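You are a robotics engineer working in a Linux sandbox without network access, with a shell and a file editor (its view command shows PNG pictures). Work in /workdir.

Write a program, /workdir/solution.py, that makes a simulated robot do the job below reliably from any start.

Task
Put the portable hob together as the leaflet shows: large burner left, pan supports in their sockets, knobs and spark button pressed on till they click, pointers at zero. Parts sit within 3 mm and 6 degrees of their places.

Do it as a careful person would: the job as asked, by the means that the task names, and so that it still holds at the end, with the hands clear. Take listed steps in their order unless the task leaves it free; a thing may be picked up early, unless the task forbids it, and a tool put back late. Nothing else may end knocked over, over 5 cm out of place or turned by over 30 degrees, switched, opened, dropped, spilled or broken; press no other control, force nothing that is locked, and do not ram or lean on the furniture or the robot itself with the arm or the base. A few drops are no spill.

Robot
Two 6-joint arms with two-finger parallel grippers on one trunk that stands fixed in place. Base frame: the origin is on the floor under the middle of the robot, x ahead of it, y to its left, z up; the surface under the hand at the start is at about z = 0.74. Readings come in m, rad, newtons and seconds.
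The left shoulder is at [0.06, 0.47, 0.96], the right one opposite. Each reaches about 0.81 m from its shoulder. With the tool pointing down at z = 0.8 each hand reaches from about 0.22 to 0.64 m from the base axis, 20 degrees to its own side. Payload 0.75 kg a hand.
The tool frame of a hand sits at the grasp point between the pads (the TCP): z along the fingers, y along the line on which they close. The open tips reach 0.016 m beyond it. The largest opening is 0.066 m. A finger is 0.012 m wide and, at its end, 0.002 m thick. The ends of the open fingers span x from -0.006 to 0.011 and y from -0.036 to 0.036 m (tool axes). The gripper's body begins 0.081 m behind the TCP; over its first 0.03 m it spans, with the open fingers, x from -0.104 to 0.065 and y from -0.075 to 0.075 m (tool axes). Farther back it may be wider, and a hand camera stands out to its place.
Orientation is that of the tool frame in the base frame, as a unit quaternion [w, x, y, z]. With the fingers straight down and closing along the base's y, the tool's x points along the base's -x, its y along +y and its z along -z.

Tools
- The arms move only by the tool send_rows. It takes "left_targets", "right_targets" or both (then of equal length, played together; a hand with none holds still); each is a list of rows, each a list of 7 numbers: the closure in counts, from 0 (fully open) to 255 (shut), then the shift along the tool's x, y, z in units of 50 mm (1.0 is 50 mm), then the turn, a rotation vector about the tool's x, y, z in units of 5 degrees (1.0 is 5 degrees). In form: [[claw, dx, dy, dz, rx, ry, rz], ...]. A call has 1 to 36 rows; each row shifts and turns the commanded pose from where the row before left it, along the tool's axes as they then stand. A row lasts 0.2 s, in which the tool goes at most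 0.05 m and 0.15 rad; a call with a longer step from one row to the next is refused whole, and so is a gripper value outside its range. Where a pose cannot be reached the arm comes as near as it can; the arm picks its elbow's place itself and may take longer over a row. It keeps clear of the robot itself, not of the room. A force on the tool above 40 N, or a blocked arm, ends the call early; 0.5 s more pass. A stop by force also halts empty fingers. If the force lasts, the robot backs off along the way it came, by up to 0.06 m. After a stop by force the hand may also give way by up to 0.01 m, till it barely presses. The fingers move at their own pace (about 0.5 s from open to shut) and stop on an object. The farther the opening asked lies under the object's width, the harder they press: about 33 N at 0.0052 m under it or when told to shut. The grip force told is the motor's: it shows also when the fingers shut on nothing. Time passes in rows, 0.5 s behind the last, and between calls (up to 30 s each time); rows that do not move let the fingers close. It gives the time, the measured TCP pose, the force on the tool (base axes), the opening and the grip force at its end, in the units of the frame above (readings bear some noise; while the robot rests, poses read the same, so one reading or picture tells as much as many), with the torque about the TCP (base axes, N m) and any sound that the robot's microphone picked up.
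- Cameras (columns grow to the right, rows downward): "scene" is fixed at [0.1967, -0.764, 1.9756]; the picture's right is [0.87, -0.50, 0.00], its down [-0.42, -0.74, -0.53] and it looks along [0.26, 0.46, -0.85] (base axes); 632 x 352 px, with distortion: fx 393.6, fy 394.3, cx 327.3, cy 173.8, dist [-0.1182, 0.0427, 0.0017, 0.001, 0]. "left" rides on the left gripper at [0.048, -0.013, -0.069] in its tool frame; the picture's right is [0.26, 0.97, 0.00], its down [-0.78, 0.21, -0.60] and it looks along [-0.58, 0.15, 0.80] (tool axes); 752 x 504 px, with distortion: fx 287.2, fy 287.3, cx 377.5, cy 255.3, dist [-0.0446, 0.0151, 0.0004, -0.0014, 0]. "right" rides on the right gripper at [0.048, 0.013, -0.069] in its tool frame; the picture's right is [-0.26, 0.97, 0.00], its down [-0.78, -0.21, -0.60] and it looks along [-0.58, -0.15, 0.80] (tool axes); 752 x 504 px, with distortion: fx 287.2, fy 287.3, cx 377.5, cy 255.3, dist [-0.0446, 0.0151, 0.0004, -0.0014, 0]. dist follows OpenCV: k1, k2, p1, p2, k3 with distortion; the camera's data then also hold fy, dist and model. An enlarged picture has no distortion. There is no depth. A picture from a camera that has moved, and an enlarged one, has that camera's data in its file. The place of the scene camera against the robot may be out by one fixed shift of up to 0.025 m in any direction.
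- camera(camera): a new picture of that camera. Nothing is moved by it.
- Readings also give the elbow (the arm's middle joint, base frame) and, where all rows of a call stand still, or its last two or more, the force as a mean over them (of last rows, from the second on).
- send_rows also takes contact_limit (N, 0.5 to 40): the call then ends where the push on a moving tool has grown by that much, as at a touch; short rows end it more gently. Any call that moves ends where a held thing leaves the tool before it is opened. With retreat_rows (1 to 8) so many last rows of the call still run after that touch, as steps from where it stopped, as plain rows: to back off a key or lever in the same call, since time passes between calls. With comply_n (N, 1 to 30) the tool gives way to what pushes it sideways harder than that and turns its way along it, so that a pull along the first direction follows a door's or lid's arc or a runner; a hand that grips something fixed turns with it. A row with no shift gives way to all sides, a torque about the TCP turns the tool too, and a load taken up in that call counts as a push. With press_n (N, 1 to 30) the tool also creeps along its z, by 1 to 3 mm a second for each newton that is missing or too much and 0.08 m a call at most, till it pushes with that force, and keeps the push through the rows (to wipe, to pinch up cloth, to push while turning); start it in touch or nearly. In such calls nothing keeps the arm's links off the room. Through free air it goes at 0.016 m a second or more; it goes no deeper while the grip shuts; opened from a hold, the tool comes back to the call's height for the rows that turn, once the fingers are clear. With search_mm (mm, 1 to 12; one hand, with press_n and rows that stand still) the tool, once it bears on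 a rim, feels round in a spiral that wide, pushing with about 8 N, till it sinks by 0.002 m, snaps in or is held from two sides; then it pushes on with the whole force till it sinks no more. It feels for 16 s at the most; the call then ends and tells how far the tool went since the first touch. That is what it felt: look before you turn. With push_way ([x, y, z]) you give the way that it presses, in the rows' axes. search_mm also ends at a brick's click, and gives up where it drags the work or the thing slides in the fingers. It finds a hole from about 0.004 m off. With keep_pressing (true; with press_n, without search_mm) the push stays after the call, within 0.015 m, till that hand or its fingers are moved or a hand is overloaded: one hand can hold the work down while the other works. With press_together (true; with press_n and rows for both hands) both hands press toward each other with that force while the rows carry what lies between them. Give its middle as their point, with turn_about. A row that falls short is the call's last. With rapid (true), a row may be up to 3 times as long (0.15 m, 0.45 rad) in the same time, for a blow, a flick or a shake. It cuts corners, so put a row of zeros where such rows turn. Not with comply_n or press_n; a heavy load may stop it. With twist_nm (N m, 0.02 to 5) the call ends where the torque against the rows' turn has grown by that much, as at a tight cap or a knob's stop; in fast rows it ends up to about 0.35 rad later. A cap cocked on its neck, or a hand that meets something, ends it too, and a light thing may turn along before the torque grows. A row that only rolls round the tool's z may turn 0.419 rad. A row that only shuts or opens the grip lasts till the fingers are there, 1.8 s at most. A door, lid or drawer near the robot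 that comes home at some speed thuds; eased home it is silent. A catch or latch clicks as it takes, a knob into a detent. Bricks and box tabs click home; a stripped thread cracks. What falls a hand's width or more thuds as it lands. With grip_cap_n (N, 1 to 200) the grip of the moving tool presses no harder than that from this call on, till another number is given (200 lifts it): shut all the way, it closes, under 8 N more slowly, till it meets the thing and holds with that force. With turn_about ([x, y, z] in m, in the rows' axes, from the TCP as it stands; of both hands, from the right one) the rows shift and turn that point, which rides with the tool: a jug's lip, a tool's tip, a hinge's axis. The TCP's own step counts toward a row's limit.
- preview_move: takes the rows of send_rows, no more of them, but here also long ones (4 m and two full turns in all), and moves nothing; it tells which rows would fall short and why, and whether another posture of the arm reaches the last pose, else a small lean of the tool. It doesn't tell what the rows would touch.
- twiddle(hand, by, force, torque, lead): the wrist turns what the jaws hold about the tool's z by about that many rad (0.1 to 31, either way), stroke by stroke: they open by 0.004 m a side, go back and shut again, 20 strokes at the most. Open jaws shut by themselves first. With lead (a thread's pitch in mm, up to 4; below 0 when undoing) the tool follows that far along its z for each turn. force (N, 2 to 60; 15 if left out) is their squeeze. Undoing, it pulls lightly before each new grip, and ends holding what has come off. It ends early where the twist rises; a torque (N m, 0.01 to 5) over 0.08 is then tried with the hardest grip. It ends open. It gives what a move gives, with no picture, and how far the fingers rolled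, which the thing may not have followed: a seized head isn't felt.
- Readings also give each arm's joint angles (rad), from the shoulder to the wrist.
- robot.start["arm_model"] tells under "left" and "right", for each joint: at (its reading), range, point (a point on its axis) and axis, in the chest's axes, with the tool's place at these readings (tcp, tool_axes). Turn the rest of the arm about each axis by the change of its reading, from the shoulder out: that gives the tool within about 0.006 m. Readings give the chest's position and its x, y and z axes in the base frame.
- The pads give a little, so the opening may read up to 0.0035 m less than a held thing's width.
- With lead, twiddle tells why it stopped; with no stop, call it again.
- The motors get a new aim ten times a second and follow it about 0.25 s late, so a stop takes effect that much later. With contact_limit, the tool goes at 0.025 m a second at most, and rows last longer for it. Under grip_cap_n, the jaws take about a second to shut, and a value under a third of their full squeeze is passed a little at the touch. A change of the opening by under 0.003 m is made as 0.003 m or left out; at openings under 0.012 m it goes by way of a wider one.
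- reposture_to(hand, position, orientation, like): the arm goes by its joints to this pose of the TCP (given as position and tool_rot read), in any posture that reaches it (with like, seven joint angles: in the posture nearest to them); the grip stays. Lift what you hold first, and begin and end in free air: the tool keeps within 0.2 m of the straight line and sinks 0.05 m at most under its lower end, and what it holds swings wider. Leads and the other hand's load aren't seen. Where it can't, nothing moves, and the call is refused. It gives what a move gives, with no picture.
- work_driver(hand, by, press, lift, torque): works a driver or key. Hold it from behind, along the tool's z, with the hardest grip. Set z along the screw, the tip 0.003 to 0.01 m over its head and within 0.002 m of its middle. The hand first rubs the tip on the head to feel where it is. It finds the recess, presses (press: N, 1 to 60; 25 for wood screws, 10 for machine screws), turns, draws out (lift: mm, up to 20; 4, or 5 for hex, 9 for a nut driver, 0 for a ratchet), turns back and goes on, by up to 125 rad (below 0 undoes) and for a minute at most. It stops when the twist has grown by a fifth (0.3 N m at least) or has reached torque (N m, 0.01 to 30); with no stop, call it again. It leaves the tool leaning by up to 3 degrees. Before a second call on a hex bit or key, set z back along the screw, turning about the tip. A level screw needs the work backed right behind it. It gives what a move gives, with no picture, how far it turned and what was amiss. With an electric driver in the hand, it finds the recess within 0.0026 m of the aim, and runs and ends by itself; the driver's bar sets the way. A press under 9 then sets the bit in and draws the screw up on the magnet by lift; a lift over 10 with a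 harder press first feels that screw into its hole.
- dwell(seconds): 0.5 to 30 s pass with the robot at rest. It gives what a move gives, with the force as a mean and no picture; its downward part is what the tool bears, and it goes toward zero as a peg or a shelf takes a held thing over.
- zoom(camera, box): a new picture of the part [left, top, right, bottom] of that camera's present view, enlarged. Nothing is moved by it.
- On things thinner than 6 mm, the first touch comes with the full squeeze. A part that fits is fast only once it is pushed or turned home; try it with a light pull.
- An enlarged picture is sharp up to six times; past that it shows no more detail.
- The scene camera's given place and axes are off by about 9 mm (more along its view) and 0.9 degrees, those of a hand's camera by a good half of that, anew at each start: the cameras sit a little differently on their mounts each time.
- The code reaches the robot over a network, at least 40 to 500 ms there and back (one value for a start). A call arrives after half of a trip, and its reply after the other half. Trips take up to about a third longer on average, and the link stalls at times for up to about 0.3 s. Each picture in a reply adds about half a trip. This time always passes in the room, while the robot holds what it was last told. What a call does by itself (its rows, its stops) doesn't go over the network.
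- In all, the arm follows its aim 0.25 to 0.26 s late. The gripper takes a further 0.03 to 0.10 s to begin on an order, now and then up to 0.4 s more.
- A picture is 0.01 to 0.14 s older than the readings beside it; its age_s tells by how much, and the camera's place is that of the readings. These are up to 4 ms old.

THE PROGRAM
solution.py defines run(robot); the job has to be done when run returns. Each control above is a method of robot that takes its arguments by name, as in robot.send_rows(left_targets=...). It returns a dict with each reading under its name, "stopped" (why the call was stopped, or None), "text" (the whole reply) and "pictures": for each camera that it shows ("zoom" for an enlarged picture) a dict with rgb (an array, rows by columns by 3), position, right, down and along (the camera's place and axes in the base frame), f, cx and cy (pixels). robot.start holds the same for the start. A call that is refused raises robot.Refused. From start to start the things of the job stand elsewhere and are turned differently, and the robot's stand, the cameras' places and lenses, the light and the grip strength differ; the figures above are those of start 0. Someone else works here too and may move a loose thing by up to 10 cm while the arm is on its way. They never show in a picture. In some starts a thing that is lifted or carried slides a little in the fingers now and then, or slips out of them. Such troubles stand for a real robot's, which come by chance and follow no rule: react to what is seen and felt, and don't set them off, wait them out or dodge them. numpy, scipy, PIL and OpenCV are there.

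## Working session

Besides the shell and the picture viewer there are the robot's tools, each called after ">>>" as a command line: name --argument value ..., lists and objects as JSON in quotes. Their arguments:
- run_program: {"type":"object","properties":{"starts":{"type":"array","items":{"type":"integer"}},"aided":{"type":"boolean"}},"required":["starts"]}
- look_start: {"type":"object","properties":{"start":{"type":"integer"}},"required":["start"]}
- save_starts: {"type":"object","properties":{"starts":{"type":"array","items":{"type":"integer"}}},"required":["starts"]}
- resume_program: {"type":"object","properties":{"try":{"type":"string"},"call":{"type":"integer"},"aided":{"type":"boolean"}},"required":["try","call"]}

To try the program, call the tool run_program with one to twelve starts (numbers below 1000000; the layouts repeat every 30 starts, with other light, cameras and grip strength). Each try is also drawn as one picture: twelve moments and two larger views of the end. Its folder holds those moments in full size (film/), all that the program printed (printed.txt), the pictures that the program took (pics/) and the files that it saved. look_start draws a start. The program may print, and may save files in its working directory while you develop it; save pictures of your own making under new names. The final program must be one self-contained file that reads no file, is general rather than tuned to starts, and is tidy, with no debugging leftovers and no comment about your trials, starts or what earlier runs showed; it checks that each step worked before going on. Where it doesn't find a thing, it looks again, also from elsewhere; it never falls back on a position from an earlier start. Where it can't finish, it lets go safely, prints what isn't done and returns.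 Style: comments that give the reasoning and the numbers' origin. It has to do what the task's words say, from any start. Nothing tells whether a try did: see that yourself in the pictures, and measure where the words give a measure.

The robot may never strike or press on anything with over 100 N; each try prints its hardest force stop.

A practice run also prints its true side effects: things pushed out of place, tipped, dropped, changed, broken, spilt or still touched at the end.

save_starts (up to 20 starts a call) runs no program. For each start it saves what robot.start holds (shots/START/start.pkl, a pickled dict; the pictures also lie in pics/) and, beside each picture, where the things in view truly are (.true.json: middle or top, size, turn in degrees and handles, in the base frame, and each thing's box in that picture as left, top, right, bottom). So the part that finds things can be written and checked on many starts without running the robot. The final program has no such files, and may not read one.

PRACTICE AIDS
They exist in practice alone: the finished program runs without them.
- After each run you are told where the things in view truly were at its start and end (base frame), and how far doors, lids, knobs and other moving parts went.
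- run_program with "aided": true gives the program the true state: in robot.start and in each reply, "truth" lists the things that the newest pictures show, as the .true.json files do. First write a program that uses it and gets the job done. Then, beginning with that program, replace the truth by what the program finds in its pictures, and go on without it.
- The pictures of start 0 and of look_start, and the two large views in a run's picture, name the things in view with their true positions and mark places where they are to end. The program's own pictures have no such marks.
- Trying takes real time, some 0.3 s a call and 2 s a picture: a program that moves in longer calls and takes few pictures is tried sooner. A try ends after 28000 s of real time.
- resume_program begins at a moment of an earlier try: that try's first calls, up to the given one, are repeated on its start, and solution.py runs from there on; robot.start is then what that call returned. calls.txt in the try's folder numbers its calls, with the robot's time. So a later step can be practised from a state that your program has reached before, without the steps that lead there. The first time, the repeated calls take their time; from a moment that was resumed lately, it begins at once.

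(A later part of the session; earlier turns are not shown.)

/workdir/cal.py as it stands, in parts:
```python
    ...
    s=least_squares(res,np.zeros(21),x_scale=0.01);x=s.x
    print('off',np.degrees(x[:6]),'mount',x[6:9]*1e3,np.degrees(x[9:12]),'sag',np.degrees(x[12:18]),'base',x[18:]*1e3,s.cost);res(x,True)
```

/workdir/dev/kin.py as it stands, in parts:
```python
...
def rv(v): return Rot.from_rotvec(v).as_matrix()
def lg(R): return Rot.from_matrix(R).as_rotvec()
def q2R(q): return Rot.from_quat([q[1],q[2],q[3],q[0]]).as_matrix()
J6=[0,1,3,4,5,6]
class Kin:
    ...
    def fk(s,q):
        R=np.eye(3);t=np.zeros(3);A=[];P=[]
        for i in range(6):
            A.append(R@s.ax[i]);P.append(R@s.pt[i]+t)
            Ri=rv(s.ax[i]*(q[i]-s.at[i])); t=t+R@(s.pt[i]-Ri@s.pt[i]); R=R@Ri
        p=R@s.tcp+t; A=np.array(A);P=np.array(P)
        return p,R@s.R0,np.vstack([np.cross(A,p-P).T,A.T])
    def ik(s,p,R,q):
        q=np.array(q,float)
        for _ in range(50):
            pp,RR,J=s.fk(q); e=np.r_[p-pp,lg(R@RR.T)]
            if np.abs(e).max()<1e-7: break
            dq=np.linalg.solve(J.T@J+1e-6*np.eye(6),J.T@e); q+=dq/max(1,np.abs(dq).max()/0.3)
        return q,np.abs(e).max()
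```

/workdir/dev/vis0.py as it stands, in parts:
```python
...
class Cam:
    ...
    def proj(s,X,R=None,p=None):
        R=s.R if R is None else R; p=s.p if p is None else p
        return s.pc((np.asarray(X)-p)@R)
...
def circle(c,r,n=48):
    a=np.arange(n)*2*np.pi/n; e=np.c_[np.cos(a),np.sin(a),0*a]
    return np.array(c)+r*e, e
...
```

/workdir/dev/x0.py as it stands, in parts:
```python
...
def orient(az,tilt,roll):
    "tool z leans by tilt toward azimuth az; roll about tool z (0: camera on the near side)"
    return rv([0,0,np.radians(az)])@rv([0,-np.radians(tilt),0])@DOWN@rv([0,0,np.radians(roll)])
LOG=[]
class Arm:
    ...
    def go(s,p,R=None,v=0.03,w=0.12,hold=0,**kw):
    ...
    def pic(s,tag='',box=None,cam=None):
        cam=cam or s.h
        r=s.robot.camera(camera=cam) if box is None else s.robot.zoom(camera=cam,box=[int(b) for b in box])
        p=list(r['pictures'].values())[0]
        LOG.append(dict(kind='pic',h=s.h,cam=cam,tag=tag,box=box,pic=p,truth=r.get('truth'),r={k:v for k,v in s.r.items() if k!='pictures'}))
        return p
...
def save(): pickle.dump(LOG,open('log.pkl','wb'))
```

```bash
cd /workdir; sed -i "s/^    print('off'/    pickle.dump((x,Mp,MR),open(f'cal0_{h}.pkl','wb'))\n    print('off'/" cal.py; python3 cal.py >/dev/null; cat >> dev/vis0.py <<'E'
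def truecam(e):
    "calibrated camera of a picture taken in start 0"
    h=e['cam'];st=pickle.load(open('/workdir/shots/0/start.pkl','rb'));K=Kin(st,h);x,Mp,MR=pickle.load(open(f'/workdir/cal0_{h}.pkl','rb'))
    c=Cam(e['pic']);c.c=c.c-0.5;q,_=K.ik(c.p-c.R@MR.T@Mp,c.R@MR.T,np.array(e['r'][h+'_joint angles'])[J6])
    p,R,J=K.fk(q);p,R,J=K.fk(q+x[:6]-x[12:18]*J[2]); c.p=p+R@(Mp+x[6:9])+x[18:21];c.R=R@rv(x[9:12])@MR
    return c
def rectify(c,o,ex,ey,xr,yr,s=8,step=5):
    gx,gy=np.meshgrid(np.arange(xr[0]*s,xr[1]*s+1)/s,np.arange(yr[1]*s,yr[0]*s-1,-1)/s)
    u=c.proj(np.array(o)+1e-3*(gx[...,None]*np.array(ex)+gy[...,None]*np.array(ey))).astype(np.float32)
    im=cv2.remap(c.rgb,u[...,0],u[...,1],cv2.INTER_CUBIC); im=(255*(im/255.)**0.6).astype(np.uint8); ov=im.copy()
    for x in range(-200,200,step):
        if xr[0]<=x<=xr[1]: cv2.line(ov,(int((x-xr[0])*s),0),(int((x-xr[0])*s),9999),(255,0,255) if x==0 else (255,255,255),1); 
        if yr[0]<=x<=yr[1]: cv2.line(ov,(0,int((yr[1]-x)*s)),(9999,int((yr[1]-x)*s)),(255,0,255) if x==0 else (255,255,255),1)
    return cv2.addWeighted(im,0.7,ov,0.3,0)
def tile(ims,cols,out='/workdir/v/m.png'):
    h=max(i.shape[0] for i in ims);w=max(i.shape[1] for i in ims);M=np.zeros((h*((len(ims)+cols-1)//cols),w*cols,3),np.uint8)
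    for k,i in enumerate(ims): M[k//cols*h:k//cols*h+i.shape[0],k%cols*w:k%cols*w+i.shape[1]]=i
    cv2.imwrite(out,M[...,::-1])
E
cat > geo.py <<'E'
import sys; sys.path.insert(0,'dev')
from vis0 import *
Z=[e for e in pickle.load(open('runs/006_start0/log.pkl','rb')) if e['kind']=='pic' and e['box'] is not None]
Rh=rv([0,0,np.radians(3)]);ph=np.array([0.561,-0.106,0.795])+Rh@[0.030,0,0]
def side(i,o,xr=(-35,35),yr=(-12,40)):
    c=truecam(Z[i]); d=np.array(o)-c.p; d[2]=0;d/=np.linalg.norm(d); print(i,Z[i]['tag'],'elev',np.degrees(np.arctan2(c.p[2]-o[2],np.linalg.norm((c.p-o)[:2]))),np.linalg.norm(c.p-o))
    return rectify(c,o,np.cross(d,[0,0,1]),[0,0,1],xr,yr,8)
ims=[side(1,ph+Rh@[0,-.09,0]),side(3,ph+Rh@[-.117,-.09,0]),side(6,[.402,-.358,.748]),side(7,[.479,-.358,.748]),side(14,[.405,.159,.748]),side(15,[.452,.2,.748]),side(17,[.575,.168,.748]),side(18,[.66,.17,.748]),side(7,[.567,-.358,.748])]
tile(ims,3)
E
python3 geo.py
```

```text
1 bossR elev 35.365921719504534 0.2151182813974215
3 spindleR elev 46.05461111983981 0.10955073805101877
6 smallring elev 42.51545265120832 0.12507171961167365
7 largecap elev 26.55650054897188 0.189056803720582
14 knob elev 39.74594613173743 0.15364391009712
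15 button elev 30.805945304590896 0.19182048529109075
17 largehead elev 36.82845883628551 0.17526997170295372
18 smallhead elev 26.22901095767445 0.23794173289473558
7 largecap elev 18.200150422045652 0.2706161127944513
```

View /workdir/v/m.png

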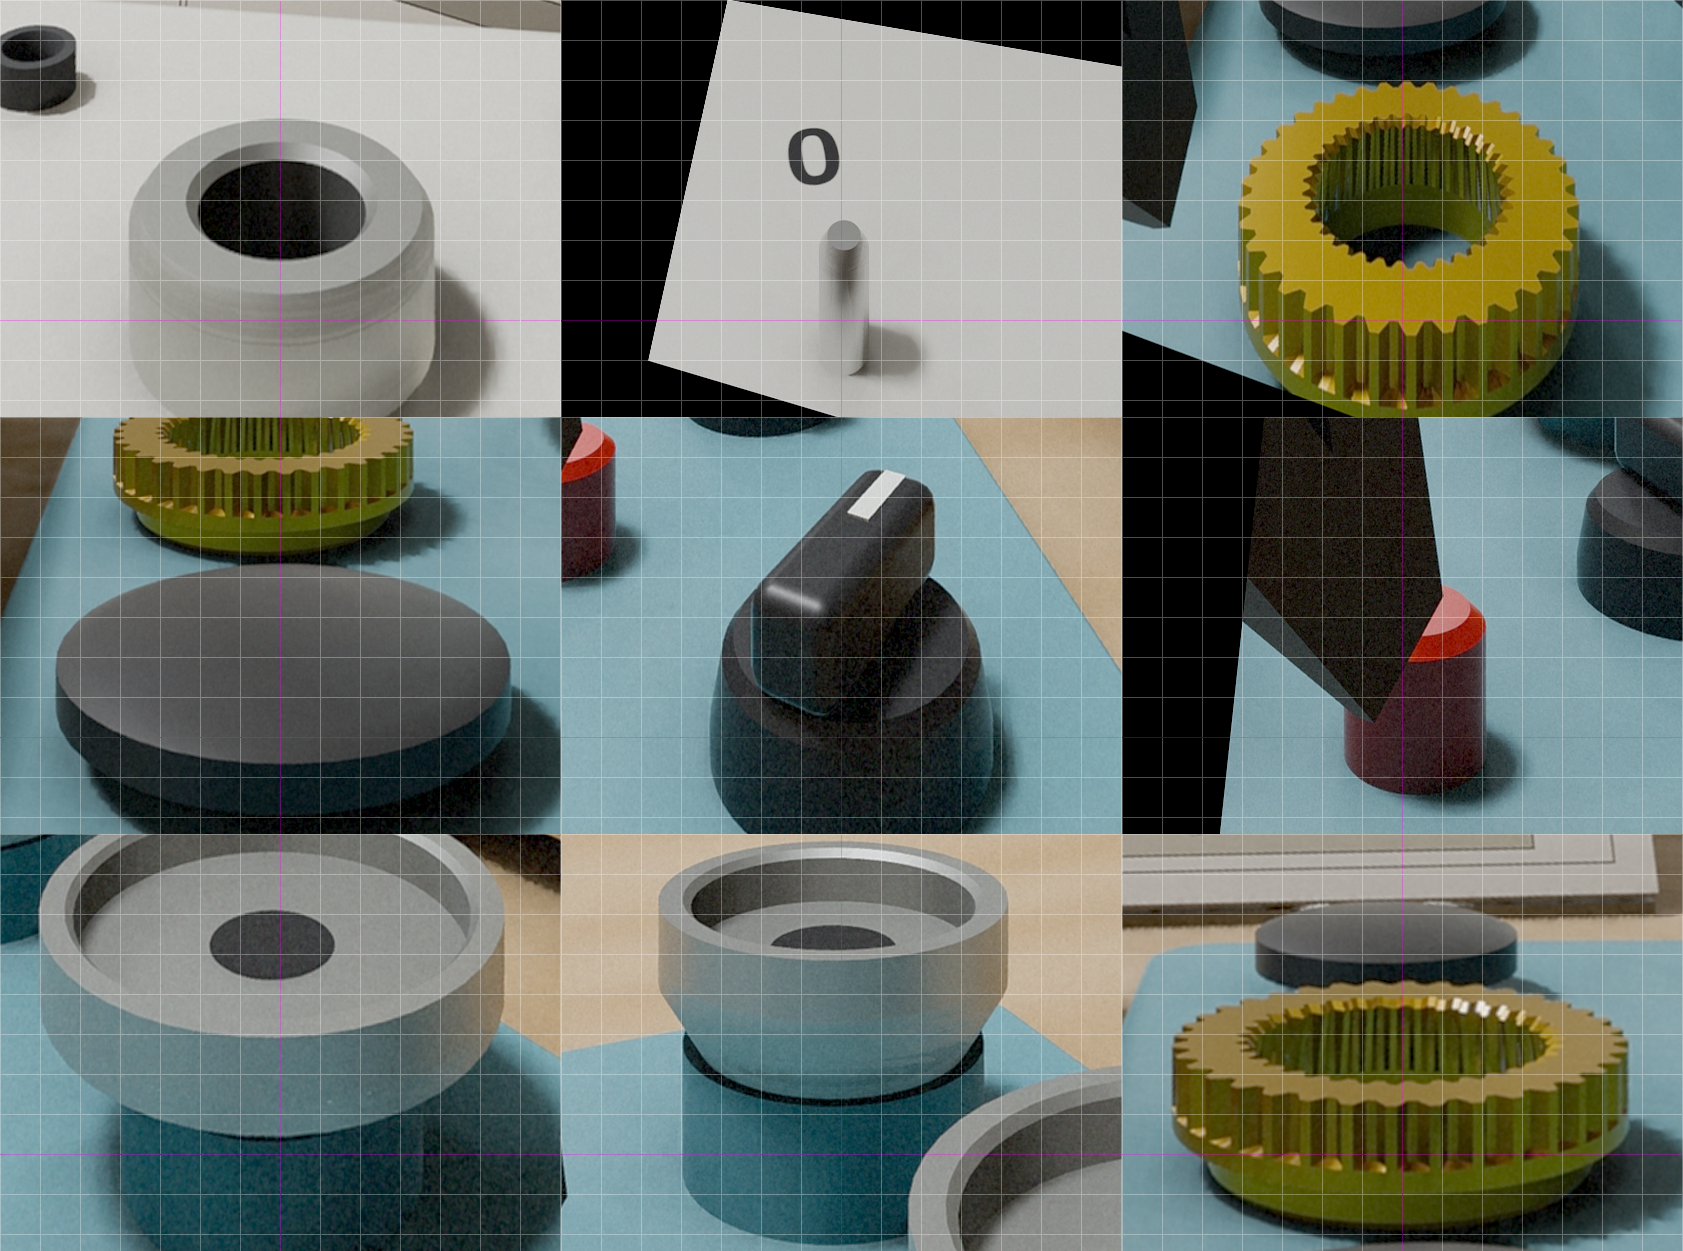

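```bash
cd /workdir; cat > geo.py <<'E'
import sys; sys.path.insert(0,'dev')
from vis0 import *
A=[e for e in pickle.load(open('runs/006_start0/log.pkl','rb')) if e['kind']=='pic']
Z=[e for e in A if e['box'] is not None]
def side(i,o,xr=(-35,35),yr=(-12,40),s=8,ex=None):
    c=truecam(Z[i]); c.p[2]+=0.002; d=np.array(o)-c.p; d[2]=0;d/=np.linalg.norm(d); print(i,Z[i]['tag'],'elev',np.degrees(np.arctan2(c.p[2]-o[2],np.linalg.norm((c.p-o)[:2]))),(c.p-o)*1e3)
    return rectify(c,o,np.cross(d,[0,0,1]) if ex is None else ex,[0,0,1],xr,yr,s)
def top(i,o,r,s,yaw=0):
    c=truecam(Z[i]); c.p[2]+=0.002; print(i,Z[i]['tag'],(c.p-o)*1e3); R=rv([0,0,np.radians(yaw)])
    return rectify(c,o,R@[0,-1,0],R@[1,0,0],(-r,r),(-r,r),s)
ims=[top(9,[.442,-.482,.81],78,4,45),side(8,[.442,-.482,.748],(-78,78),(-10,70),4,[.7071,.7071,0]),side(8,[.442,-.482,.748],(-78,78),(-10,70),4,[.7071,-.7071,0]),top(21,[.457,.29,.762],62,5),top(20,[.5,.161,.775],24,13,26),side(16,[.457,.29,.748],(-62,62),(-30,50),5)]
tile(ims,3)
E
python3 geo.py
```

```text
9 support [-11.8  -19.91 172.58]
8 support elev 39.46433271011243 [-157.73   17.    130.61]
8 support elev 39.46433271011243 [-157.73   17.    130.61]
21 liner [-20.73   7.67 193.32]
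20 knob [-28.43  24.17 146.02]
16 liner elev 30.728446031476643 [-159.12   -7.12   94.68]
```

View /workdir/v/m.png

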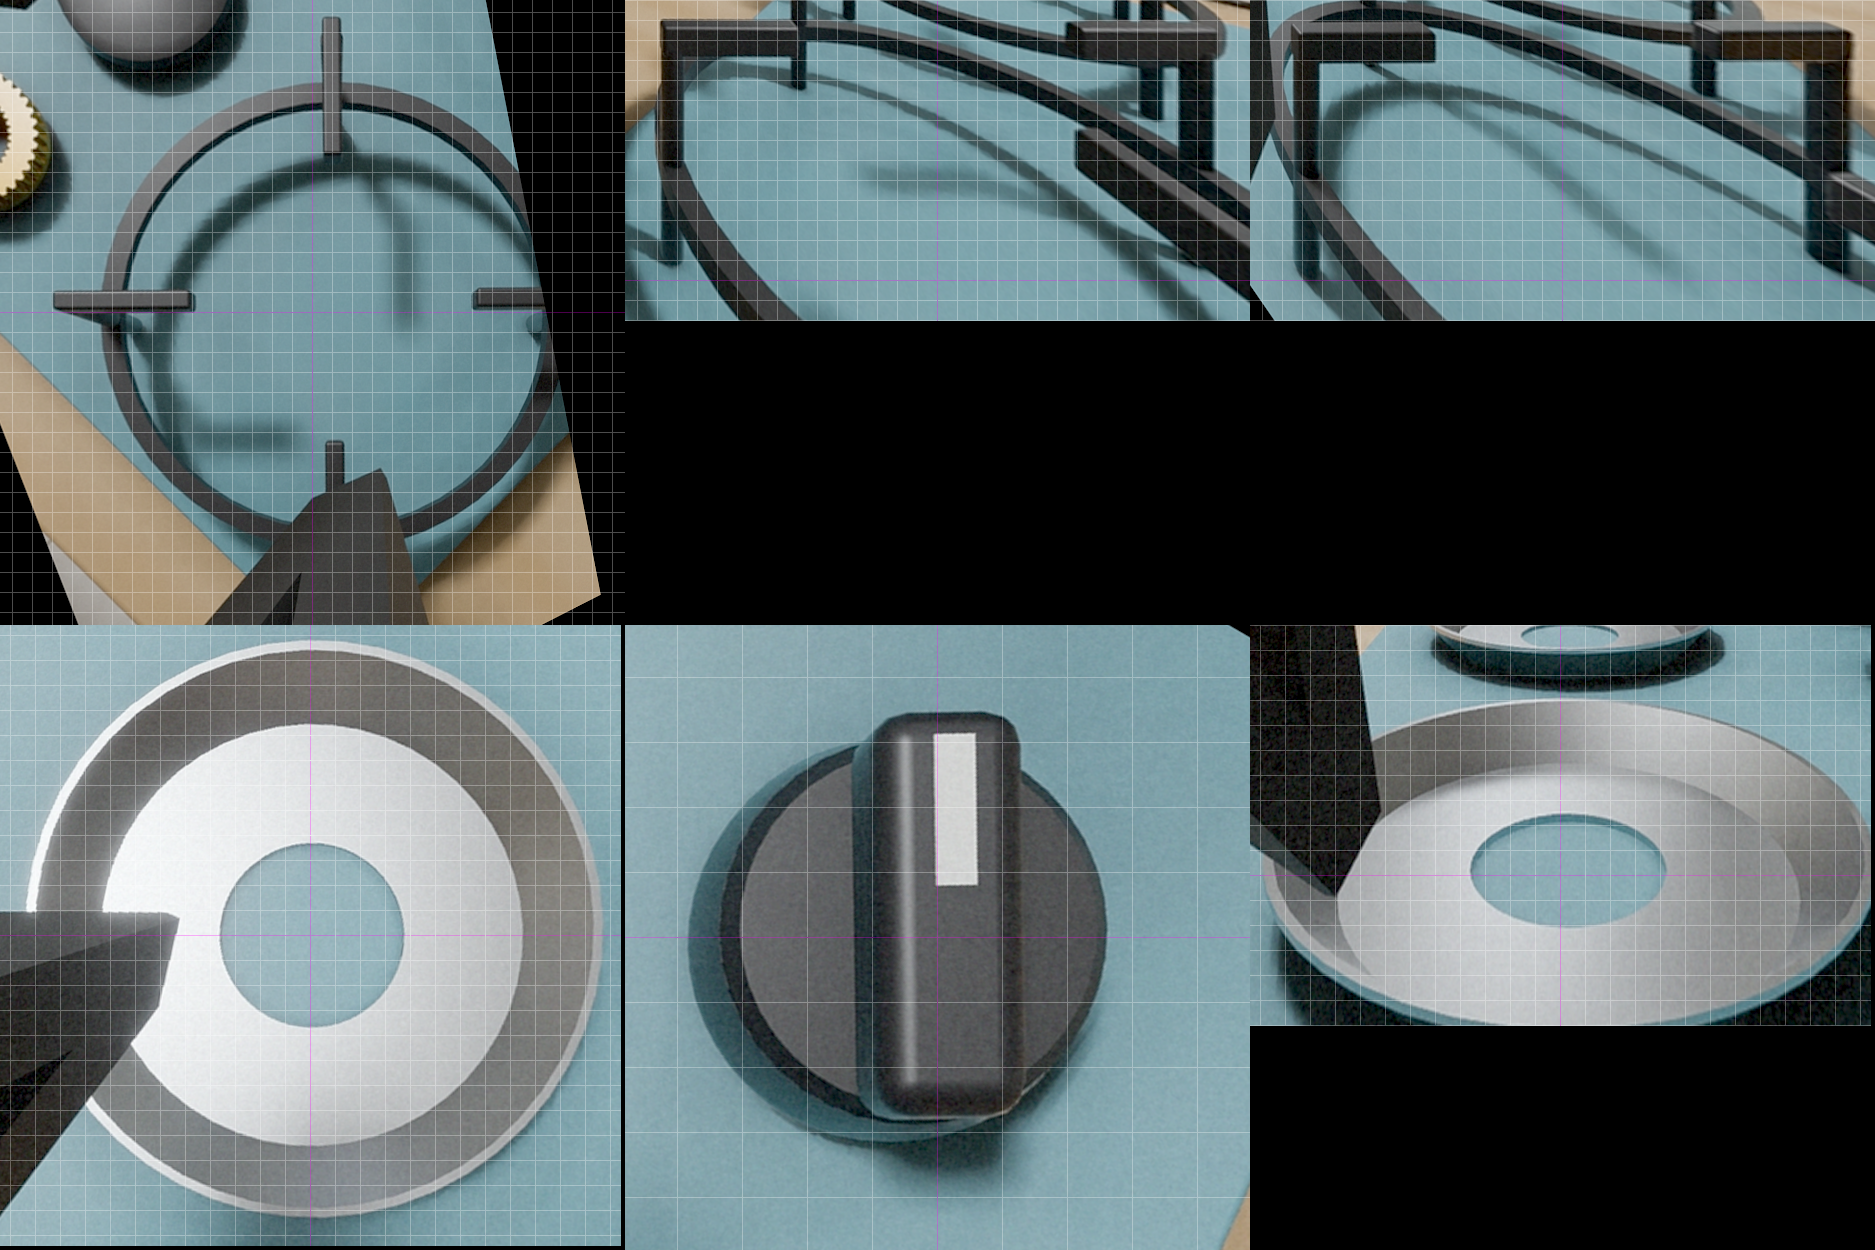

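```bash
cd /workdir; cat dev/x0.py dev/kin.py > solution.py; cat >> solution.py <<'E'
import sys,io
def run(robot):
    L,R=Arm(robot,'left'),Arm(robot,'right')
    sys.stdout=open('log.txt','w')
    K=Kin(robot.start,'right'); rng=np.random.default_rng(0)
    try:
        L.go([0.35,0.35,1.0],hold=3)
        R.go([0.5,-0.15,0.95],orient(30,20,-100))
        R.go([0.58,-0.05,0.9],orient(35,33,-165),hold=3)
        q0,_=K.ik(R.cp,R.cR,R.q[J6]); amp=np.array([10,30,25,15,20,10])*1e-3*np.array([1,1,-1,1,1,1])
        seq=list(np.linspace(0,1,9))+list(np.linspace(1,-1,17))[1:]+list(np.linspace(-1,1,17))[1:]
        for s in seq:
            p,Rr,_=K.fk(q0+s*amp); R.go(p,Rr); LOG[-1]['qc']=q0+s*amp; LOG[-1]['tag']='ramp'
        for k in range(30):
            qc=q0+amp*rng.uniform(-1,1,6); p,Rr,_=K.fk(qc); R.go(p,Rr,v=0.008); LOG[-1]['qc']=qc; LOG[-1]['tag']='rand'
            if k%3==0: R.go(p,Rr,hold=4); LOG[-1]['qc']=qc; LOG[-1]['tag']='wait'
    finally: save()
E
```

```text
(no output)
```

>>> run_program --starts '[3,7]' --aided true

```text
start 3: the program ran to its end; ended at 100 s after 84 calls; force stops 0; side effects: none; picture: runs/007_start3/film.png
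truly, at the start (base frame, m): portable hob middle [0.572, -0.106, 0.776], turned -88.0 degrees; drip liner middle [0.472, 0.307, 0.755], turned -87.0 degrees; large burner head middle [0.593, 0.187, 0.765], turned -87.0 degrees; large flame ring middle [0.567, -0.358, 0.756], turned -90.0 degrees; large burner cap middle [0.479, -0.358, 0.754], turned -90.0 degrees; pan support middle [0.442, -0.482, 0.779], turned -90.0 degrees; drip liner middle [0.632, 0.314, 0.755], turned -87.0 degrees; small burner head middle [0.678, 0.192, 0.765], turned -87.0 degrees; small flame ring middle [0.402, -0.358, 0.756], turned -90.0 degrees; small burner cap middle [0.649, -0.358, 0.754], turned -90.0 degrees; pan support middle [0.612, -0.482, 0.779], turned -90.0 degrees; hob knob middle [0.518, 0.179, 0.761], turned -62.0 degrees; hob knob middle [0.424, 0.174, 0.761], turned -127.0 degrees; spark button middle [0.469, 0.216, 0.757], turned -177.0 degrees; drip liner board middle [0.554, 0.266, 0.752], turned -87.0 degrees; pan support board middle [0.527, -0.44, 0.744], turned -90.0 degrees
truly, at the end (base frame, m): portable hob middle [0.572, -0.106, 0.776], turned -88.0 degrees; drip liner middle [0.472, 0.307, 0.755], turned -87.0 degrees; large burner head middle [0.593, 0.187, 0.765], turned -87.0 degrees; large flame ring middle [0.567, -0.358, 0.756], turned -90.0 degrees; large burner cap middle [0.479, -0.358, 0.754], turned -90.0 degrees; pan support middle [0.442, -0.482, 0.779], turned -90.0 degrees; drip liner middle [0.632, 0.314, 0.755], turned -87.0 degrees; small burner head middle [0.678, 0.192, 0.765], turned -87.0 degrees; small flame ring middle [0.402, -0.358, 0.756], turned -90.0 degrees; small burner cap middle [0.649, -0.358, 0.754], turned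 -90.0 degrees; pan support middle [0.612, -0.482, 0.779], turned -90.0 degrees; hob knob middle [0.518, 0.179, 0.761], turned -62.0 degrees; hob knob middle [0.424, 0.174, 0.761], turned -127.0 degrees; spark button middle [0.469, 0.216, 0.757], turned -177.0 degrees; portable hob leaflet middle [0.847, -0.17, 0.873], turned -89.0 degrees; drip liner board middle [0.554, 0.266, 0.752], turned -87.0 degrees

start 7: the program ran to its end; ended at 99 s after 84 calls; force stops 0; side effects: none; picture: runs/007_start7/film.png
truly, at the start (base frame, m): portable hob middle [0.52, -0.106, 0.776], turned -88.0 degrees; drip liner middle [0.478, 0.318, 0.755], turned -91.0 degrees; large burner head middle [0.59, 0.191, 0.765], turned -91.0 degrees; large flame ring middle [0.553, -0.362, 0.756], turned -92.0 degrees; large burner cap middle [0.465, -0.359, 0.754], turned -92.0 degrees; pan support middle [0.424, -0.482, 0.779], turned -92.0 degrees; drip liner middle [0.638, 0.315, 0.755], turned -91.0 degrees; small burner head middle [0.675, 0.189, 0.765], turned -91.0 degrees; small flame ring middle [0.388, -0.356, 0.756], turned -92.0 degrees; small burner cap middle [0.635, -0.364, 0.754], turned -92.0 degrees; pan support middle [0.594, -0.487, 0.779], turned -92.0 degrees; hob knob middle [0.515, 0.187, 0.761], turned -66.0 degrees; hob knob middle [0.42, 0.189, 0.761], turned -131.0 degrees; spark button middle [0.469, 0.228, 0.757], turned 179.0 degrees; pan support board middle [0.51, -0.442, 0.744], turned -92.0 degrees; drip liner board middle [0.557, 0.271, 0.752], turned -91.0 degrees
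truly, at the end (base frame, m): portable hob middle [0.52, -0.106, 0.776], turned -88.0 degrees; drip liner middle [0.478, 0.318, 0.755], turned -91.0 degrees; large burner head middle [0.59, 0.191, 0.765], turned -91.0 degrees; large flame ring middle [0.553, -0.362, 0.756], turned -92.0 degrees; large burner cap middle [0.465, -0.359, 0.754], turned -92.0 degrees; pan support middle [0.424, -0.482, 0.779], turned -92.0 degrees; drip liner middle [0.638, 0.315, 0.755], turned -91.0 degrees; small burner head middle [0.675, 0.189, 0.765], turned -91.0 degrees; small flame ring middle [0.388, -0.356, 0.756], turned -92.0 degrees; small burner cap middle [0.635, -0.364, 0.754], turned -92.0 degrees; pan support middle [0.594, -0.487, 0.779], turned -92.0 degrees; hob knob middle [0.515, 0.187, 0.761], turned -66.0 degrees; hob knob middle [0.42, 0.189, 0.761], turned -131.0 degrees; spark button middle [0.469, 0.228, 0.757], turned 179.0 degrees; portable hob leaflet middle [0.841, -0.194, 0.873], turned -103.0 degrees; drip liner board middle [0.557, 0.271, 0.752], turned -91.0 degrees
```

```bash
cd /workdir; cat > a3.py <<'E'
import pickle,sys,numpy as np,glob,cv2
sys.path.insert(0,'dev')
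from kin import *
M=np.full((900,1800,3),255,np.uint8)
for row,(d,s) in enumerate(zip(sorted(glob.glob('runs/*'))[-2:],(3,7))):
    st=pickle.load(open(f'shots/{s}/start.pkl','rb')); L=[e for e in pickle.load(open(d+'/log.pkl','rb')) if 'qc' in e]; k=Kin(st,'right')
    Q=np.array([k.ik(np.array(e['r']['right_position']),q2R(e['r']['right_tool_rot']),e['qc'])[0] for e in L]); Q=np.array([np.array(e['r']['right_joint angles'])[J6] for e in L]); C=np.array([e['qc'] for e in L])
    for j in range(6):
        o=np.array([150+300*j,225+450*row]);sc=4000 if j in(1,2,4) else 8000
        P=np.c_[C[:,j]-C[0,j],-(Q[:,j]-C[0,j])]*sc+o
        for t in range(-40,41,10):
            cv2.line(M,(o[0]-140,int(o[1]+t*sc/1e3)),(o[0]+140,int(o[1]+t*sc/1e3)),(220,220,220),1) if abs(t*sc/1e3)<220 else 0
        cv2.line(M,tuple(o+[-140,140]),tuple(o+[140,-140]),(200,200,200))
        for i,e in enumerate(L):
            col={'ramp':(0,0,0),'rand':(0,0,255),'wait':(255,0,0)}[e['tag']]
            cv2.circle(M,tuple(P[i].astype(int)),2,col,-1)
            if i and e['tag']!='rand': cv2.line(M,tuple(P[i-1].astype(int)),tuple(P[i].astype(int)),col)
        best=None
        for lo in np.arange(-35,15,.5)*1e-3:
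            for hi in np.arange(lo*1e3,30,.5)*1e-3:
                e=Q[1:,j]-np.clip(Q[:-1,j],C[1:,j]+lo,C[1:,j]+hi); v=np.sqrt(np.mean(e**2))
                if best is None or v<best[0]: best=(v,lo,hi)
        print(s,j,np.round(np.array(best)*1e3,1))
cv2.imwrite('v/m.png',M)
E
python3 a3.py
```

```text
3 0 [ 1.1 -3.   1.5]
3 1 [ 2.3 -2.5 29.5]
3 2 [  4.  -15.    0.5]
3 3 [ 2.7 -2.   3.5]
3 4 [ 3.7  3.5 12. ]
3 5 [ 2.4 -6.  -1. ]
7 0 [ 1.3 -2.5  2.5]
7 1 [ 4.2 -1.5 29.5]
7 2 [  5.7 -20.5  -3.5]
7 3 [ 2.9 -1.   4. ]
7 4 [ 4.2  6.  13. ]
7 5 [ 2.7 -5.  -1.5]
```

View /workdir/v/m.png

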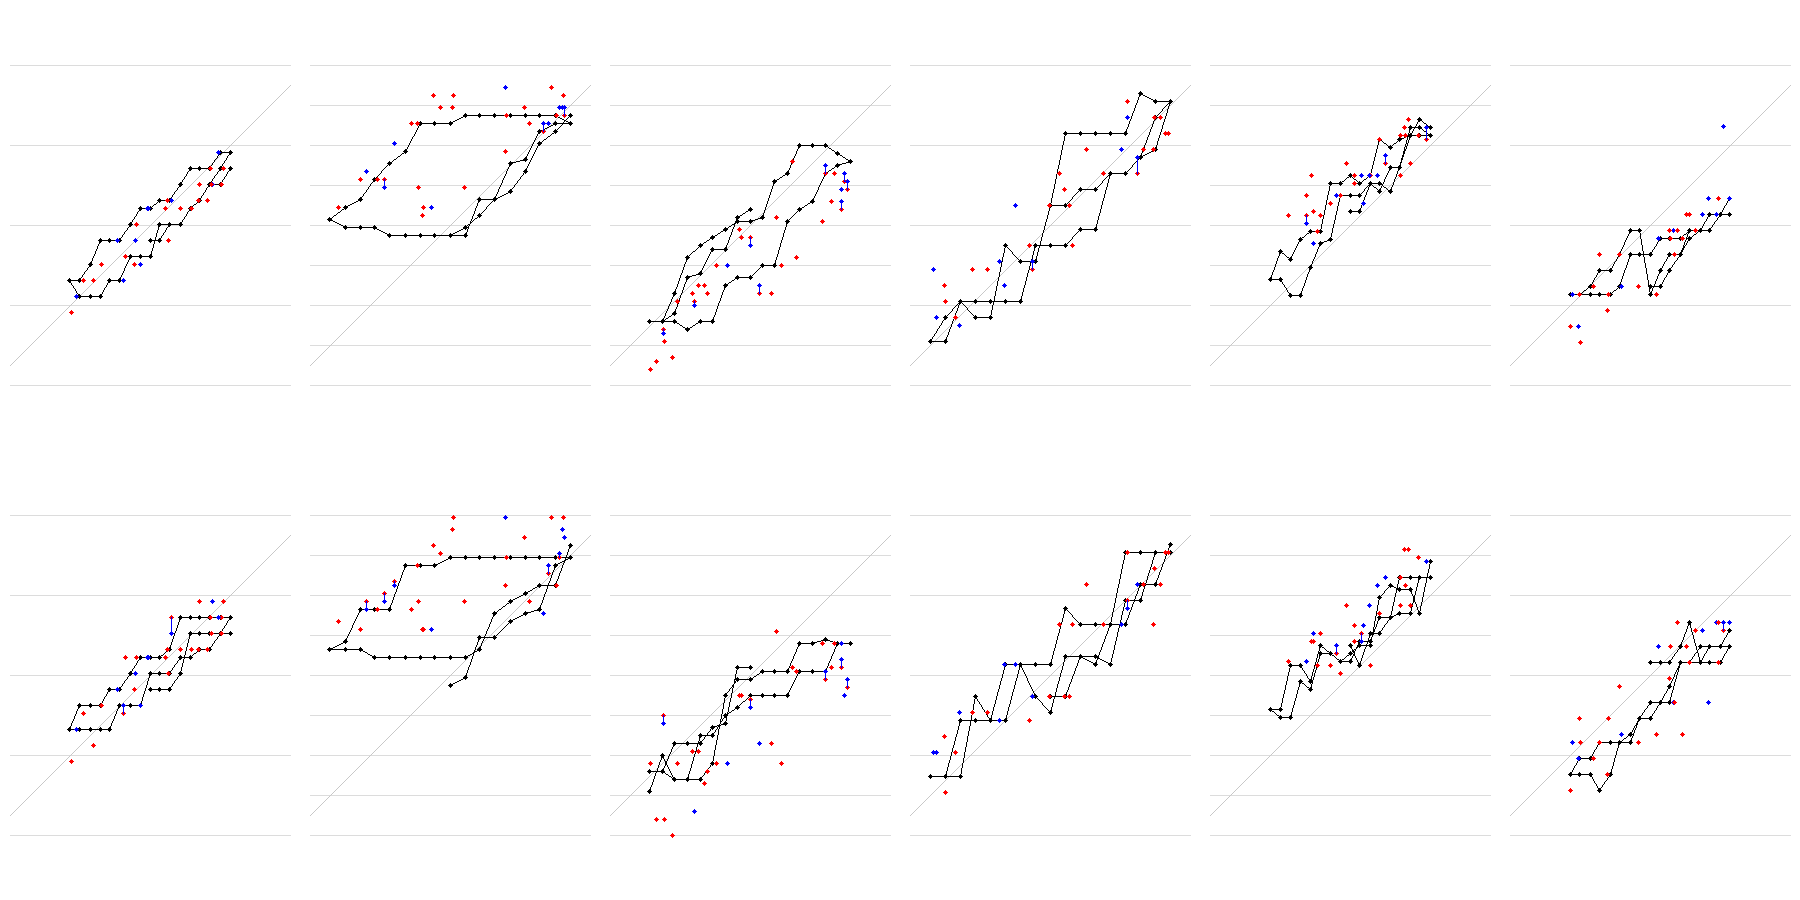

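```bash
cd /workdir; cat > a4.py <<'E'
import pickle,sys,numpy as np,glob,cv2
sys.path.insert(0,'dev')
from kin import *
np.set_printoptions(precision=1,suppress=True,linewidth=200)
d='runs/007_start3';s=3
st=pickle.load(open(f'shots/{s}/start.pkl','rb')); L=[e for e in pickle.load(open(d+'/log.pkl','rb')) if 'qc' in e]; k=Kin(st,'right')
a=np.radians(39);B=np.array([[np.cos(a),np.sin(a),0],[-np.sin(a),np.cos(a),0],[0,0,1]])
f=lambda v:' '.join('%5.1f'%x for x in v)
for e in L[:45]:
    r=e['r'];q=np.array(r['right_joint angles'])[J6];p=np.array(r['right_position']);R=q2R(r['right_tool_rot']);J=k.fk(q)[2]
    print('cmd',f(B@(e['cp']-L[0]['cp'])*1e3),'| err',f(B@(p-e['cp'])*1e3),'| rot',f(B@lg(R@e['cR'].T)*1e3),'| q-qc',f((q-e['qc'])*1e3),'| F',f(B@r['right_ft_force']),f(B@r['right_ft_torque']*10))
E
python3 a4.py
```

```text
cmd   0.0   0.0   0.0 | err  -1.1  -1.2   0.0 | rot  -0.2   5.6   2.6 | q-qc  -2.0  -2.6   3.9   2.5   3.5  -7.7 | F  -9.7  -0.7  -0.4  -0.8  -0.4  -0.2
cmd   0.0   1.1  -1.5 | err  -1.0  -2.3   1.5 | rot  -2.7   2.5   2.9 | q-qc  -3.2  -6.4   5.0   0.6   1.0  -8.9 | F  -3.8   1.3   1.1  -0.1   1.3  -0.1
cmd   0.0   2.2  -3.1 | err  -0.8  -2.2   0.6 | rot  -2.2   5.0   3.5 | q-qc  -2.5  -1.1   0.1   0.7   5.5  -8.2 | F -11.7   0.1  -0.5  -0.7  -1.2   0.3
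cmd   0.0   3.3  -4.6 | err  -0.3  -2.7   2.1 | rot  -5.2  -0.5   2.0 | q-qc  -3.7  -4.9   3.2  -1.2   1.0  -7.4 | F  -2.4  -0.1   1.8  -0.4   1.4  -0.4
cmd   0.0   4.4  -6.1 | err  -0.9  -2.1  -0.4 | rot  -5.8   5.3   3.9 | q-qc  -3.0   0.4   0.4  -1.0   4.5  -6.7 | F -10.5  -0.7   0.3  -0.6  -1.2   0.3
cmd   0.0   5.5  -7.6 | err  -0.6  -2.3   0.3 | rot  -8.3   2.1   4.2 | q-qc  -3.2  -2.4   2.5  -2.9   2.0  -6.9 | F  -8.7  -0.6   0.1  -0.5  -0.6   0.1
cmd   0.0   6.6  -9.2 | err  -0.6  -1.9   0.2 | rot  -7.8   4.6   4.8 | q-qc  -2.5   0.9  -3.4  -2.8   9.5  -8.2 | F -11.0  -0.9   0.1  -0.9  -1.2   0.2
cmd  -0.0   7.7 -10.7 | err  -0.7  -1.9   0.4 | rot  -8.3   4.8   5.6 | q-qc  -1.7  -0.9  -2.3  -3.7   7.0  -7.4 | F -10.3   0.6   0.0  -0.5  -0.2   0.3
cmd  -0.0   8.8 -12.2 | err  -0.5  -1.5   1.8 | rot  -5.9   1.4   5.1 | q-qc  -1.0  -4.6   0.9   0.5   2.5  -8.7 | F  -5.8  -0.7   1.2  -0.1   1.5  -0.1
cmd  -0.0   7.7 -10.7 | err  -0.5  -0.2   0.3 | rot  -3.5   4.5   4.9 | q-qc   0.3   1.1  -2.3   2.3   5.0  -7.4 | F  -8.0  -0.6  -0.3  -0.9   0.1   0.0
cmd   0.0   6.6  -9.2 | err  -0.5   1.0  -1.3 | rot   1.6   8.4   5.4 | q-qc  -0.5   4.9  -5.4   5.2   7.5  -8.2 | F  -7.0   0.9   0.8  -0.6  -0.7   0.0
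cmd   0.0   5.5  -7.6 | err   0.2   1.0  -2.4 | rot  -1.2   7.0   6.1 | q-qc   0.8   8.6 -10.5   2.1   9.0  -6.9 | F   3.3   0.1  -0.1   0.7   1.7  -0.1
cmd   0.0   4.4  -6.1 | err   0.1   2.0  -4.0 | rot  -0.4  11.1   5.4 | q-qc   2.0  12.4 -11.6   4.0   9.5  -5.7 | F   4.8  -0.1   1.5   0.4   0.5   0.3
cmd   0.0   3.3  -4.6 | err  -0.4   1.7  -6.1 | rot   2.4  16.0   7.3 | q-qc   1.3  16.1 -14.8   5.8  14.0  -7.4 | F  -1.2   0.9  -0.6  -0.1  -1.2  -0.1
cmd   0.0   2.2  -3.1 | err  -0.7   1.8 -10.4 | rot   4.5  17.3   4.9 | q-qc   0.5  19.9  -8.9   7.7   7.5  -6.2 | F  10.4  -0.0   0.3   0.5   1.6  -0.3
cmd   0.0   1.1  -1.5 | err  -0.7   2.5 -11.9 | rot   5.2  21.3   4.1 | q-qc   1.8  23.6 -10.0   9.6   8.0  -6.9 | F   2.6   0.8  -1.5   0.4  -1.4   0.2
cmd   0.0   0.0   0.0 | err  -1.0   0.8 -13.5 | rot  -4.2  26.1   6.5 | q-qc   2.0  25.4 -13.1   2.5  12.5  -8.7 | F  12.3  -0.3  -0.9   0.4   1.5  -0.4
cmd  -0.0  -1.1   1.5 | err  -1.3   1.1 -15.7 | rot  -2.7  28.1  -0.2 | q-qc   3.3  29.1 -13.3  -2.7  13.0   0.6 | F   9.8   0.0  -1.7   0.4   1.2   0.1
cmd  -0.1  -2.2   3.1 | err  -1.3   2.1 -17.0 | rot  -0.2  31.2  -0.5 | q-qc   2.5  32.9 -16.4  -0.8  15.5   1.8 | F   3.9   0.6  -1.9   0.5  -1.3   0.0
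cmd  -0.1  -3.3   4.6 | err  -0.8   1.2 -17.0 | rot   2.1  26.9   1.8 | q-qc   1.8  29.6  -8.5   3.1   6.0   0.1 | F  11.8   0.5  -1.5  -0.5   0.3  -0.2
cmd  -0.1  -4.4   6.1 | err  -1.1   1.0 -16.7 | rot  -3.8  27.9   1.1 | q-qc   3.0  30.4  -8.6  -4.0   8.5  -0.7 | F  13.7  -0.1  -1.0   1.0   1.4   0.0
cmd  -0.2  -5.5   7.6 | err  -1.2   2.2 -17.3 | rot  -2.3  28.7   0.9 | q-qc   4.3  30.1  -9.8  -2.2   9.0   0.6 | F  11.0   0.1  -1.6   0.2  -0.0   0.2
cmd  -0.3  -6.5   9.2 | err  -1.0   1.5 -17.7 | rot   0.3  29.4   2.8 | q-qc   2.5  28.9  -5.9   1.7   6.5  -0.2 | F  12.9   0.1  -1.0  -0.3   1.2   0.0
cmd  -0.3  -7.6  10.7 | err  -2.0   1.7 -18.5 | rot   1.2  33.3   1.9 | q-qc   1.8  30.6  -7.0   1.6  11.0   0.1 | F   7.8  -0.4  -1.8   0.6   1.3   0.0
cmd  -0.4  -8.7  12.2 | err  -0.9   2.4 -17.5 | rot   1.5  28.2   1.6 | q-qc   3.0  31.4  -9.1   0.5   6.5   1.3 | F   9.7   0.5  -1.5   0.3  -0.4   0.0
cmd  -0.3  -7.6  10.7 | err  -1.0   0.2 -16.2 | rot  -1.0  25.1   1.9 | q-qc  -0.2  25.6  -4.0  -1.4   4.0   0.1 | F   6.8  -0.7  -1.2   0.6   0.7   0.0
cmd  -0.3  -6.5   9.2 | err  -0.8  -0.2 -14.5 | rot   0.4  20.1   1.3 | q-qc  -1.5  21.9   1.1   1.7  -2.5  -1.2 | F   9.3  -0.2  -2.1  -0.6  -0.8   0.4
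cmd  -0.2  -5.5   7.6 | err  -1.0  -1.2 -12.8 | rot  -2.1  17.0   1.6 | q-qc  -2.7  18.1   4.2  -0.2  -5.0  -2.4 | F   9.4   0.5  -0.8  -0.3   1.1  -0.3
cmd  -0.1  -4.4   6.1 | err  -2.3  -2.0 -11.6 | rot  -2.8  20.3  -0.1 | q-qc  -2.0  12.4   7.4  -2.0  -0.5  -3.7 | F  -4.5  -0.3  -3.1  -0.8  -1.6   0.4
cmd  -0.1  -3.3   4.6 | err  -2.0  -2.0  -8.0 | rot  -5.3  17.2   0.1 | q-qc  -3.2   8.6   3.5  -3.9   3.0  -3.9 | F  -7.4  -0.1  -1.7  -0.4  -1.4   0.2
cmd  -0.1  -2.2   3.1 | err  -1.7  -1.8  -6.2 | rot  -7.1  11.0   1.0 | q-qc  -1.5   4.9   4.6  -5.8   1.5  -1.2 | F  -7.3   0.0  -0.9   0.2  -0.8   0.1
cmd  -0.0  -1.1   1.5 | err  -1.4  -1.9  -1.8 | rot  -1.5   8.7  -0.8 | q-qc  -2.7   1.1  -1.3  -0.7  10.0  -2.4 | F -10.2  -0.0  -1.2  -0.3  -1.7  -0.2
cmd   0.0   0.0   0.0 | err  -1.2  -2.5   0.0 | rot  -3.9   5.7  -0.5 | q-qc  -4.0  -2.6   0.9  -2.5   7.5  -3.7 | F  -8.7  -0.1  -0.2  -0.1  -0.4  -0.1
cmd   0.0   1.1  -1.5 | err  -1.0  -1.6   1.8 | rot  -4.7   1.6   0.2 | q-qc  -1.2  -4.4   4.0  -4.4   5.0  -2.9 | F  -4.2   0.2   0.1   0.3   1.7   0.2
cmd   0.0   2.2  -3.1 | err  -1.5  -2.3   0.6 | rot  -5.9   5.0   0.4 | q-qc  -2.5  -5.1   5.1  -4.3   5.5  -4.2 | F -11.8  -0.3  -0.7  -0.7  -1.8   0.1
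cmd   0.0   3.3  -4.6 | err  -1.3  -2.9   1.0 | rot  -9.7   4.7   2.3 | q-qc  -3.7  -4.9   6.2  -6.2   3.0  -5.4 | F  -9.1   0.7  -0.3  -0.5  -0.1   0.1
cmd   0.0   4.4  -6.1 | err  -0.9  -2.3   1.1 | rot  -4.7   2.0   2.6 | q-qc  -3.0  -6.6   7.4  -1.0  -1.5  -5.7 | F -10.0   0.0  -1.3  -0.6  -1.5   0.4
cmd   0.0   5.5  -7.6 | err  -1.5  -2.6   0.5 | rot  -7.3   3.8   4.4 | q-qc  -3.2  -5.4   7.5  -2.9   2.0  -6.9 | F -10.5  -0.7  -0.5  -0.5  -0.3   0.2
cmd   0.0   6.6  -9.2 | err  -1.6  -1.7  -0.3 | rot  -7.0   8.8   2.9 | q-qc  -2.5  -2.1   1.6  -2.8   7.5  -6.2 | F -10.7  -1.3  -0.3  -0.9  -1.4  -0.2
cmd  -0.0   7.7 -10.7 | err  -0.9  -1.8   1.0 | rot  -2.9   4.4   3.0 | q-qc  -3.7  -2.9  -2.3   0.3   9.0  -7.4 | F  -6.7  -0.9   0.1  -0.4   1.2   0.2
cmd  -0.0   8.8 -12.2 | err  -0.6  -1.9   1.5 | rot  -5.4   1.2   3.2 | q-qc  -3.0  -2.6   0.9   0.5   4.5  -6.7 | F  -5.8  -0.5   0.6  -0.1   1.5  -0.2
cmd  -6.2  -0.5  -1.2 | err  -0.2   1.6 -17.1 | rot   5.5  27.3   5.2 | q-qc   0.3  34.2 -19.1   9.0   9.9  -6.9 | F  13.1   0.5  -1.2   0.5   0.3  -0.2
cmd  -6.2  -0.5  -1.2 | err  -0.3   1.3 -16.8 | rot   2.8  26.5   4.4 | q-qc   0.3  34.2 -17.1   9.0   9.9  -6.9 | F  10.1   0.1  -1.6   0.8  -0.1  -0.1
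cmd  -2.6   3.2  -9.8 | err  -1.9   0.7  -4.0 | rot  -0.9  14.2   3.0 | q-qc   0.9   4.6  -0.9   0.4   9.8  -2.7 | F  -8.9  -0.3  -0.8  -0.9  -0.3   0.1
cmd   1.4   3.2  21.9 | err  -2.7  -1.8 -20.9 | rot  -2.4  40.4   2.4 | q-qc  -4.1  32.3  -3.6   4.2  11.9  -9.5 | F   4.2   0.2  -1.9   0.3   0.9   0.2
```

```bash
cd /workdir; cat dev/x0.py dev/kin.py > solution.py; cat >> solution.py <<'E'
import sys,io
def run(robot):
    L,R=Arm(robot,'left'),Arm(robot,'right')
    sys.stdout=open('log.txt','w')
    try:
        L.go([0.35,0.35,1.0],hold=3)
        R.go([0.45,-0.2,1.1],orient(30,20,-100))
        R.go([0.47,-0.14,1.13],orient(35,35,-165),hold=3)
        L.go([0.45,0.15,0.95],orient(-45,45,0))
        L.go([0.58,-0.1,0.93],orient(-47,85,0),hold=3); R.pic('g'); LOG[-1]['r']=LOG[-2]['r']
        L.go([0.58,-0.1,0.93],orient(-47,85,90),hold=3); R.pic('g'); LOG[-1]['r']=LOG[-2]['r']
        L.claw=255;L.go(L.cp,hold=5); R.pic('g'); LOG[-1]['r']=LOG[-2]['r']
        L.claw=0;L.go([0.58,-0.1,0.93],orient(-47,85,165),hold=3); R.pic('g'); LOG[-1]['r']=LOG[-2]['r']
        L.go([0.58,-0.1,0.93],orient(-47,85,0))
        L.go([0.58,-0.1,0.93],orient(-47,85,-90),hold=3); R.pic('g'); LOG[-1]['r']=LOG[-2]['r']
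        L.go([0.45,0.15,0.95],orient(-45,45,0));L.go([0.35,0.35,1.0],orient(-20,0,0))
        R.go([0.55,-0.12,0.85],orient(35,35,-165),hold=3)
        for c in (0,60,120,180,255):
            R.claw=c;R.go(R.cp,hold=5);R.pic('f');R.pic('fz',box=[220,80,580,320])
    finally: save()
E
```

```text
(no output)
```

>>> run_program --starts '[0]'

```text
start 0: the program ran to its end; ended at 46 s after 33 calls; force stops 0; side effects: none; picture: runs/008_start0/film.png
truly, at the start (base frame, m): portable hob middle [0.561, -0.106, 0.776], turned -87.0 degrees; drip liner middle [0.457, 0.29, 0.755], turned -89.0 degrees; large burner head middle [0.575, 0.168, 0.765], turned -89.0 degrees; large flame ring middle [0.567, -0.358, 0.756], turned -90.0 degrees; large burner cap middle [0.479, -0.358, 0.754], turned -90.0 degrees; pan support middle [0.442, -0.482, 0.779], turned -90.0 degrees; drip liner middle [0.617, 0.294, 0.755], turned -89.0 degrees; small burner head middle [0.66, 0.17, 0.765], turned -89.0 degrees; small flame ring middle [0.402, -0.358, 0.756], turned -90.0 degrees; small burner cap middle [0.649, -0.358, 0.754], turned -90.0 degrees; pan support middle [0.612, -0.482, 0.779], turned -90.0 degrees; hob knob middle [0.5, 0.161, 0.761], turned -64.0 degrees; hob knob middle [0.405, 0.159, 0.761], turned -129.0 degrees; spark button middle [0.452, 0.2, 0.757], turned -179.0 degrees; drip liner board middle [0.538, 0.247, 0.752], turned -89.0 degrees; pan support board middle [0.527, -0.44, 0.744], turned -90.0 degrees
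truly, at the end (base frame, m): portable hob middle [0.561, -0.106, 0.776], turned -87.0 degrees; drip liner middle [0.457, 0.29, 0.755], turned -89.0 degrees; large burner head middle [0.575, 0.168, 0.765], turned -89.0 degrees; large flame ring middle [0.567, -0.358, 0.756], turned -90.0 degrees; large burner cap middle [0.479, -0.358, 0.754], turned -90.0 degrees; pan support middle [0.442, -0.482, 0.779], turned -90.0 degrees; drip liner middle [0.617, 0.294, 0.755], turned -89.0 degrees; small burner head middle [0.66, 0.17, 0.765], turned -89.0 degrees; small flame ring middle [0.402, -0.358, 0.756], turned -90.0 degrees; small burner cap middle [0.649, -0.358, 0.754], turned -90.0 degrees; pan support middle [0.612, -0.482, 0.779], turned -90.0 degrees; hob knob middle [0.5, 0.161, 0.761], turned -64.0 degrees; hob knob middle [0.405, 0.159, 0.761], turned -129.0 degrees; spark button middle [0.452, 0.2, 0.757], turned -179.0 degrees; portable hob leaflet middle [0.829, -0.202, 0.873], turned -85.0 degrees; pan support board middle [0.527, -0.44, 0.744], turned -90.0 degrees
```

```bash
cd /workdir; cat > geo.py <<'E'
import sys,glob; sys.path.insert(0,'dev')
from vis0 import *
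A=[e for e in pickle.load(open(sorted(glob.glob('runs/*'))[-1]+'/log.pkl','rb')) if e['kind']=='pic']
st=pickle.load(open('shots/0/start.pkl','rb'));K=Kin(st,'left');x,Mp,MR=pickle.load(open('cal0_left.pkl','rb'))
ims=[]
for e,ax in zip(A[:5],(1,0,0,1,0)):
    c=truecam(e);q=np.array(e['r']['left_joint angles'])[J6];p,R,J=K.fk(q);p,R,J=K.fk(q+x[:6]-x[12:18]*J[2]);p=p+x[18:21]
    print(R.T@(c.p-p)*1e3)
    ims.append(rectify(c,p,R[:,2],R[:,ax],(-170,30),(-115,115),3,10))
tile(ims,3)
E
python3 geo.py
```

```text
[-266.55  -96.53  -35.31]
[-266.19  -96.48  -35.21]
[-265.63 -100.48  -35.89]
[-265.5   -99.79  -35.24]
[ -9.95 282.49 -34.4 ]
```

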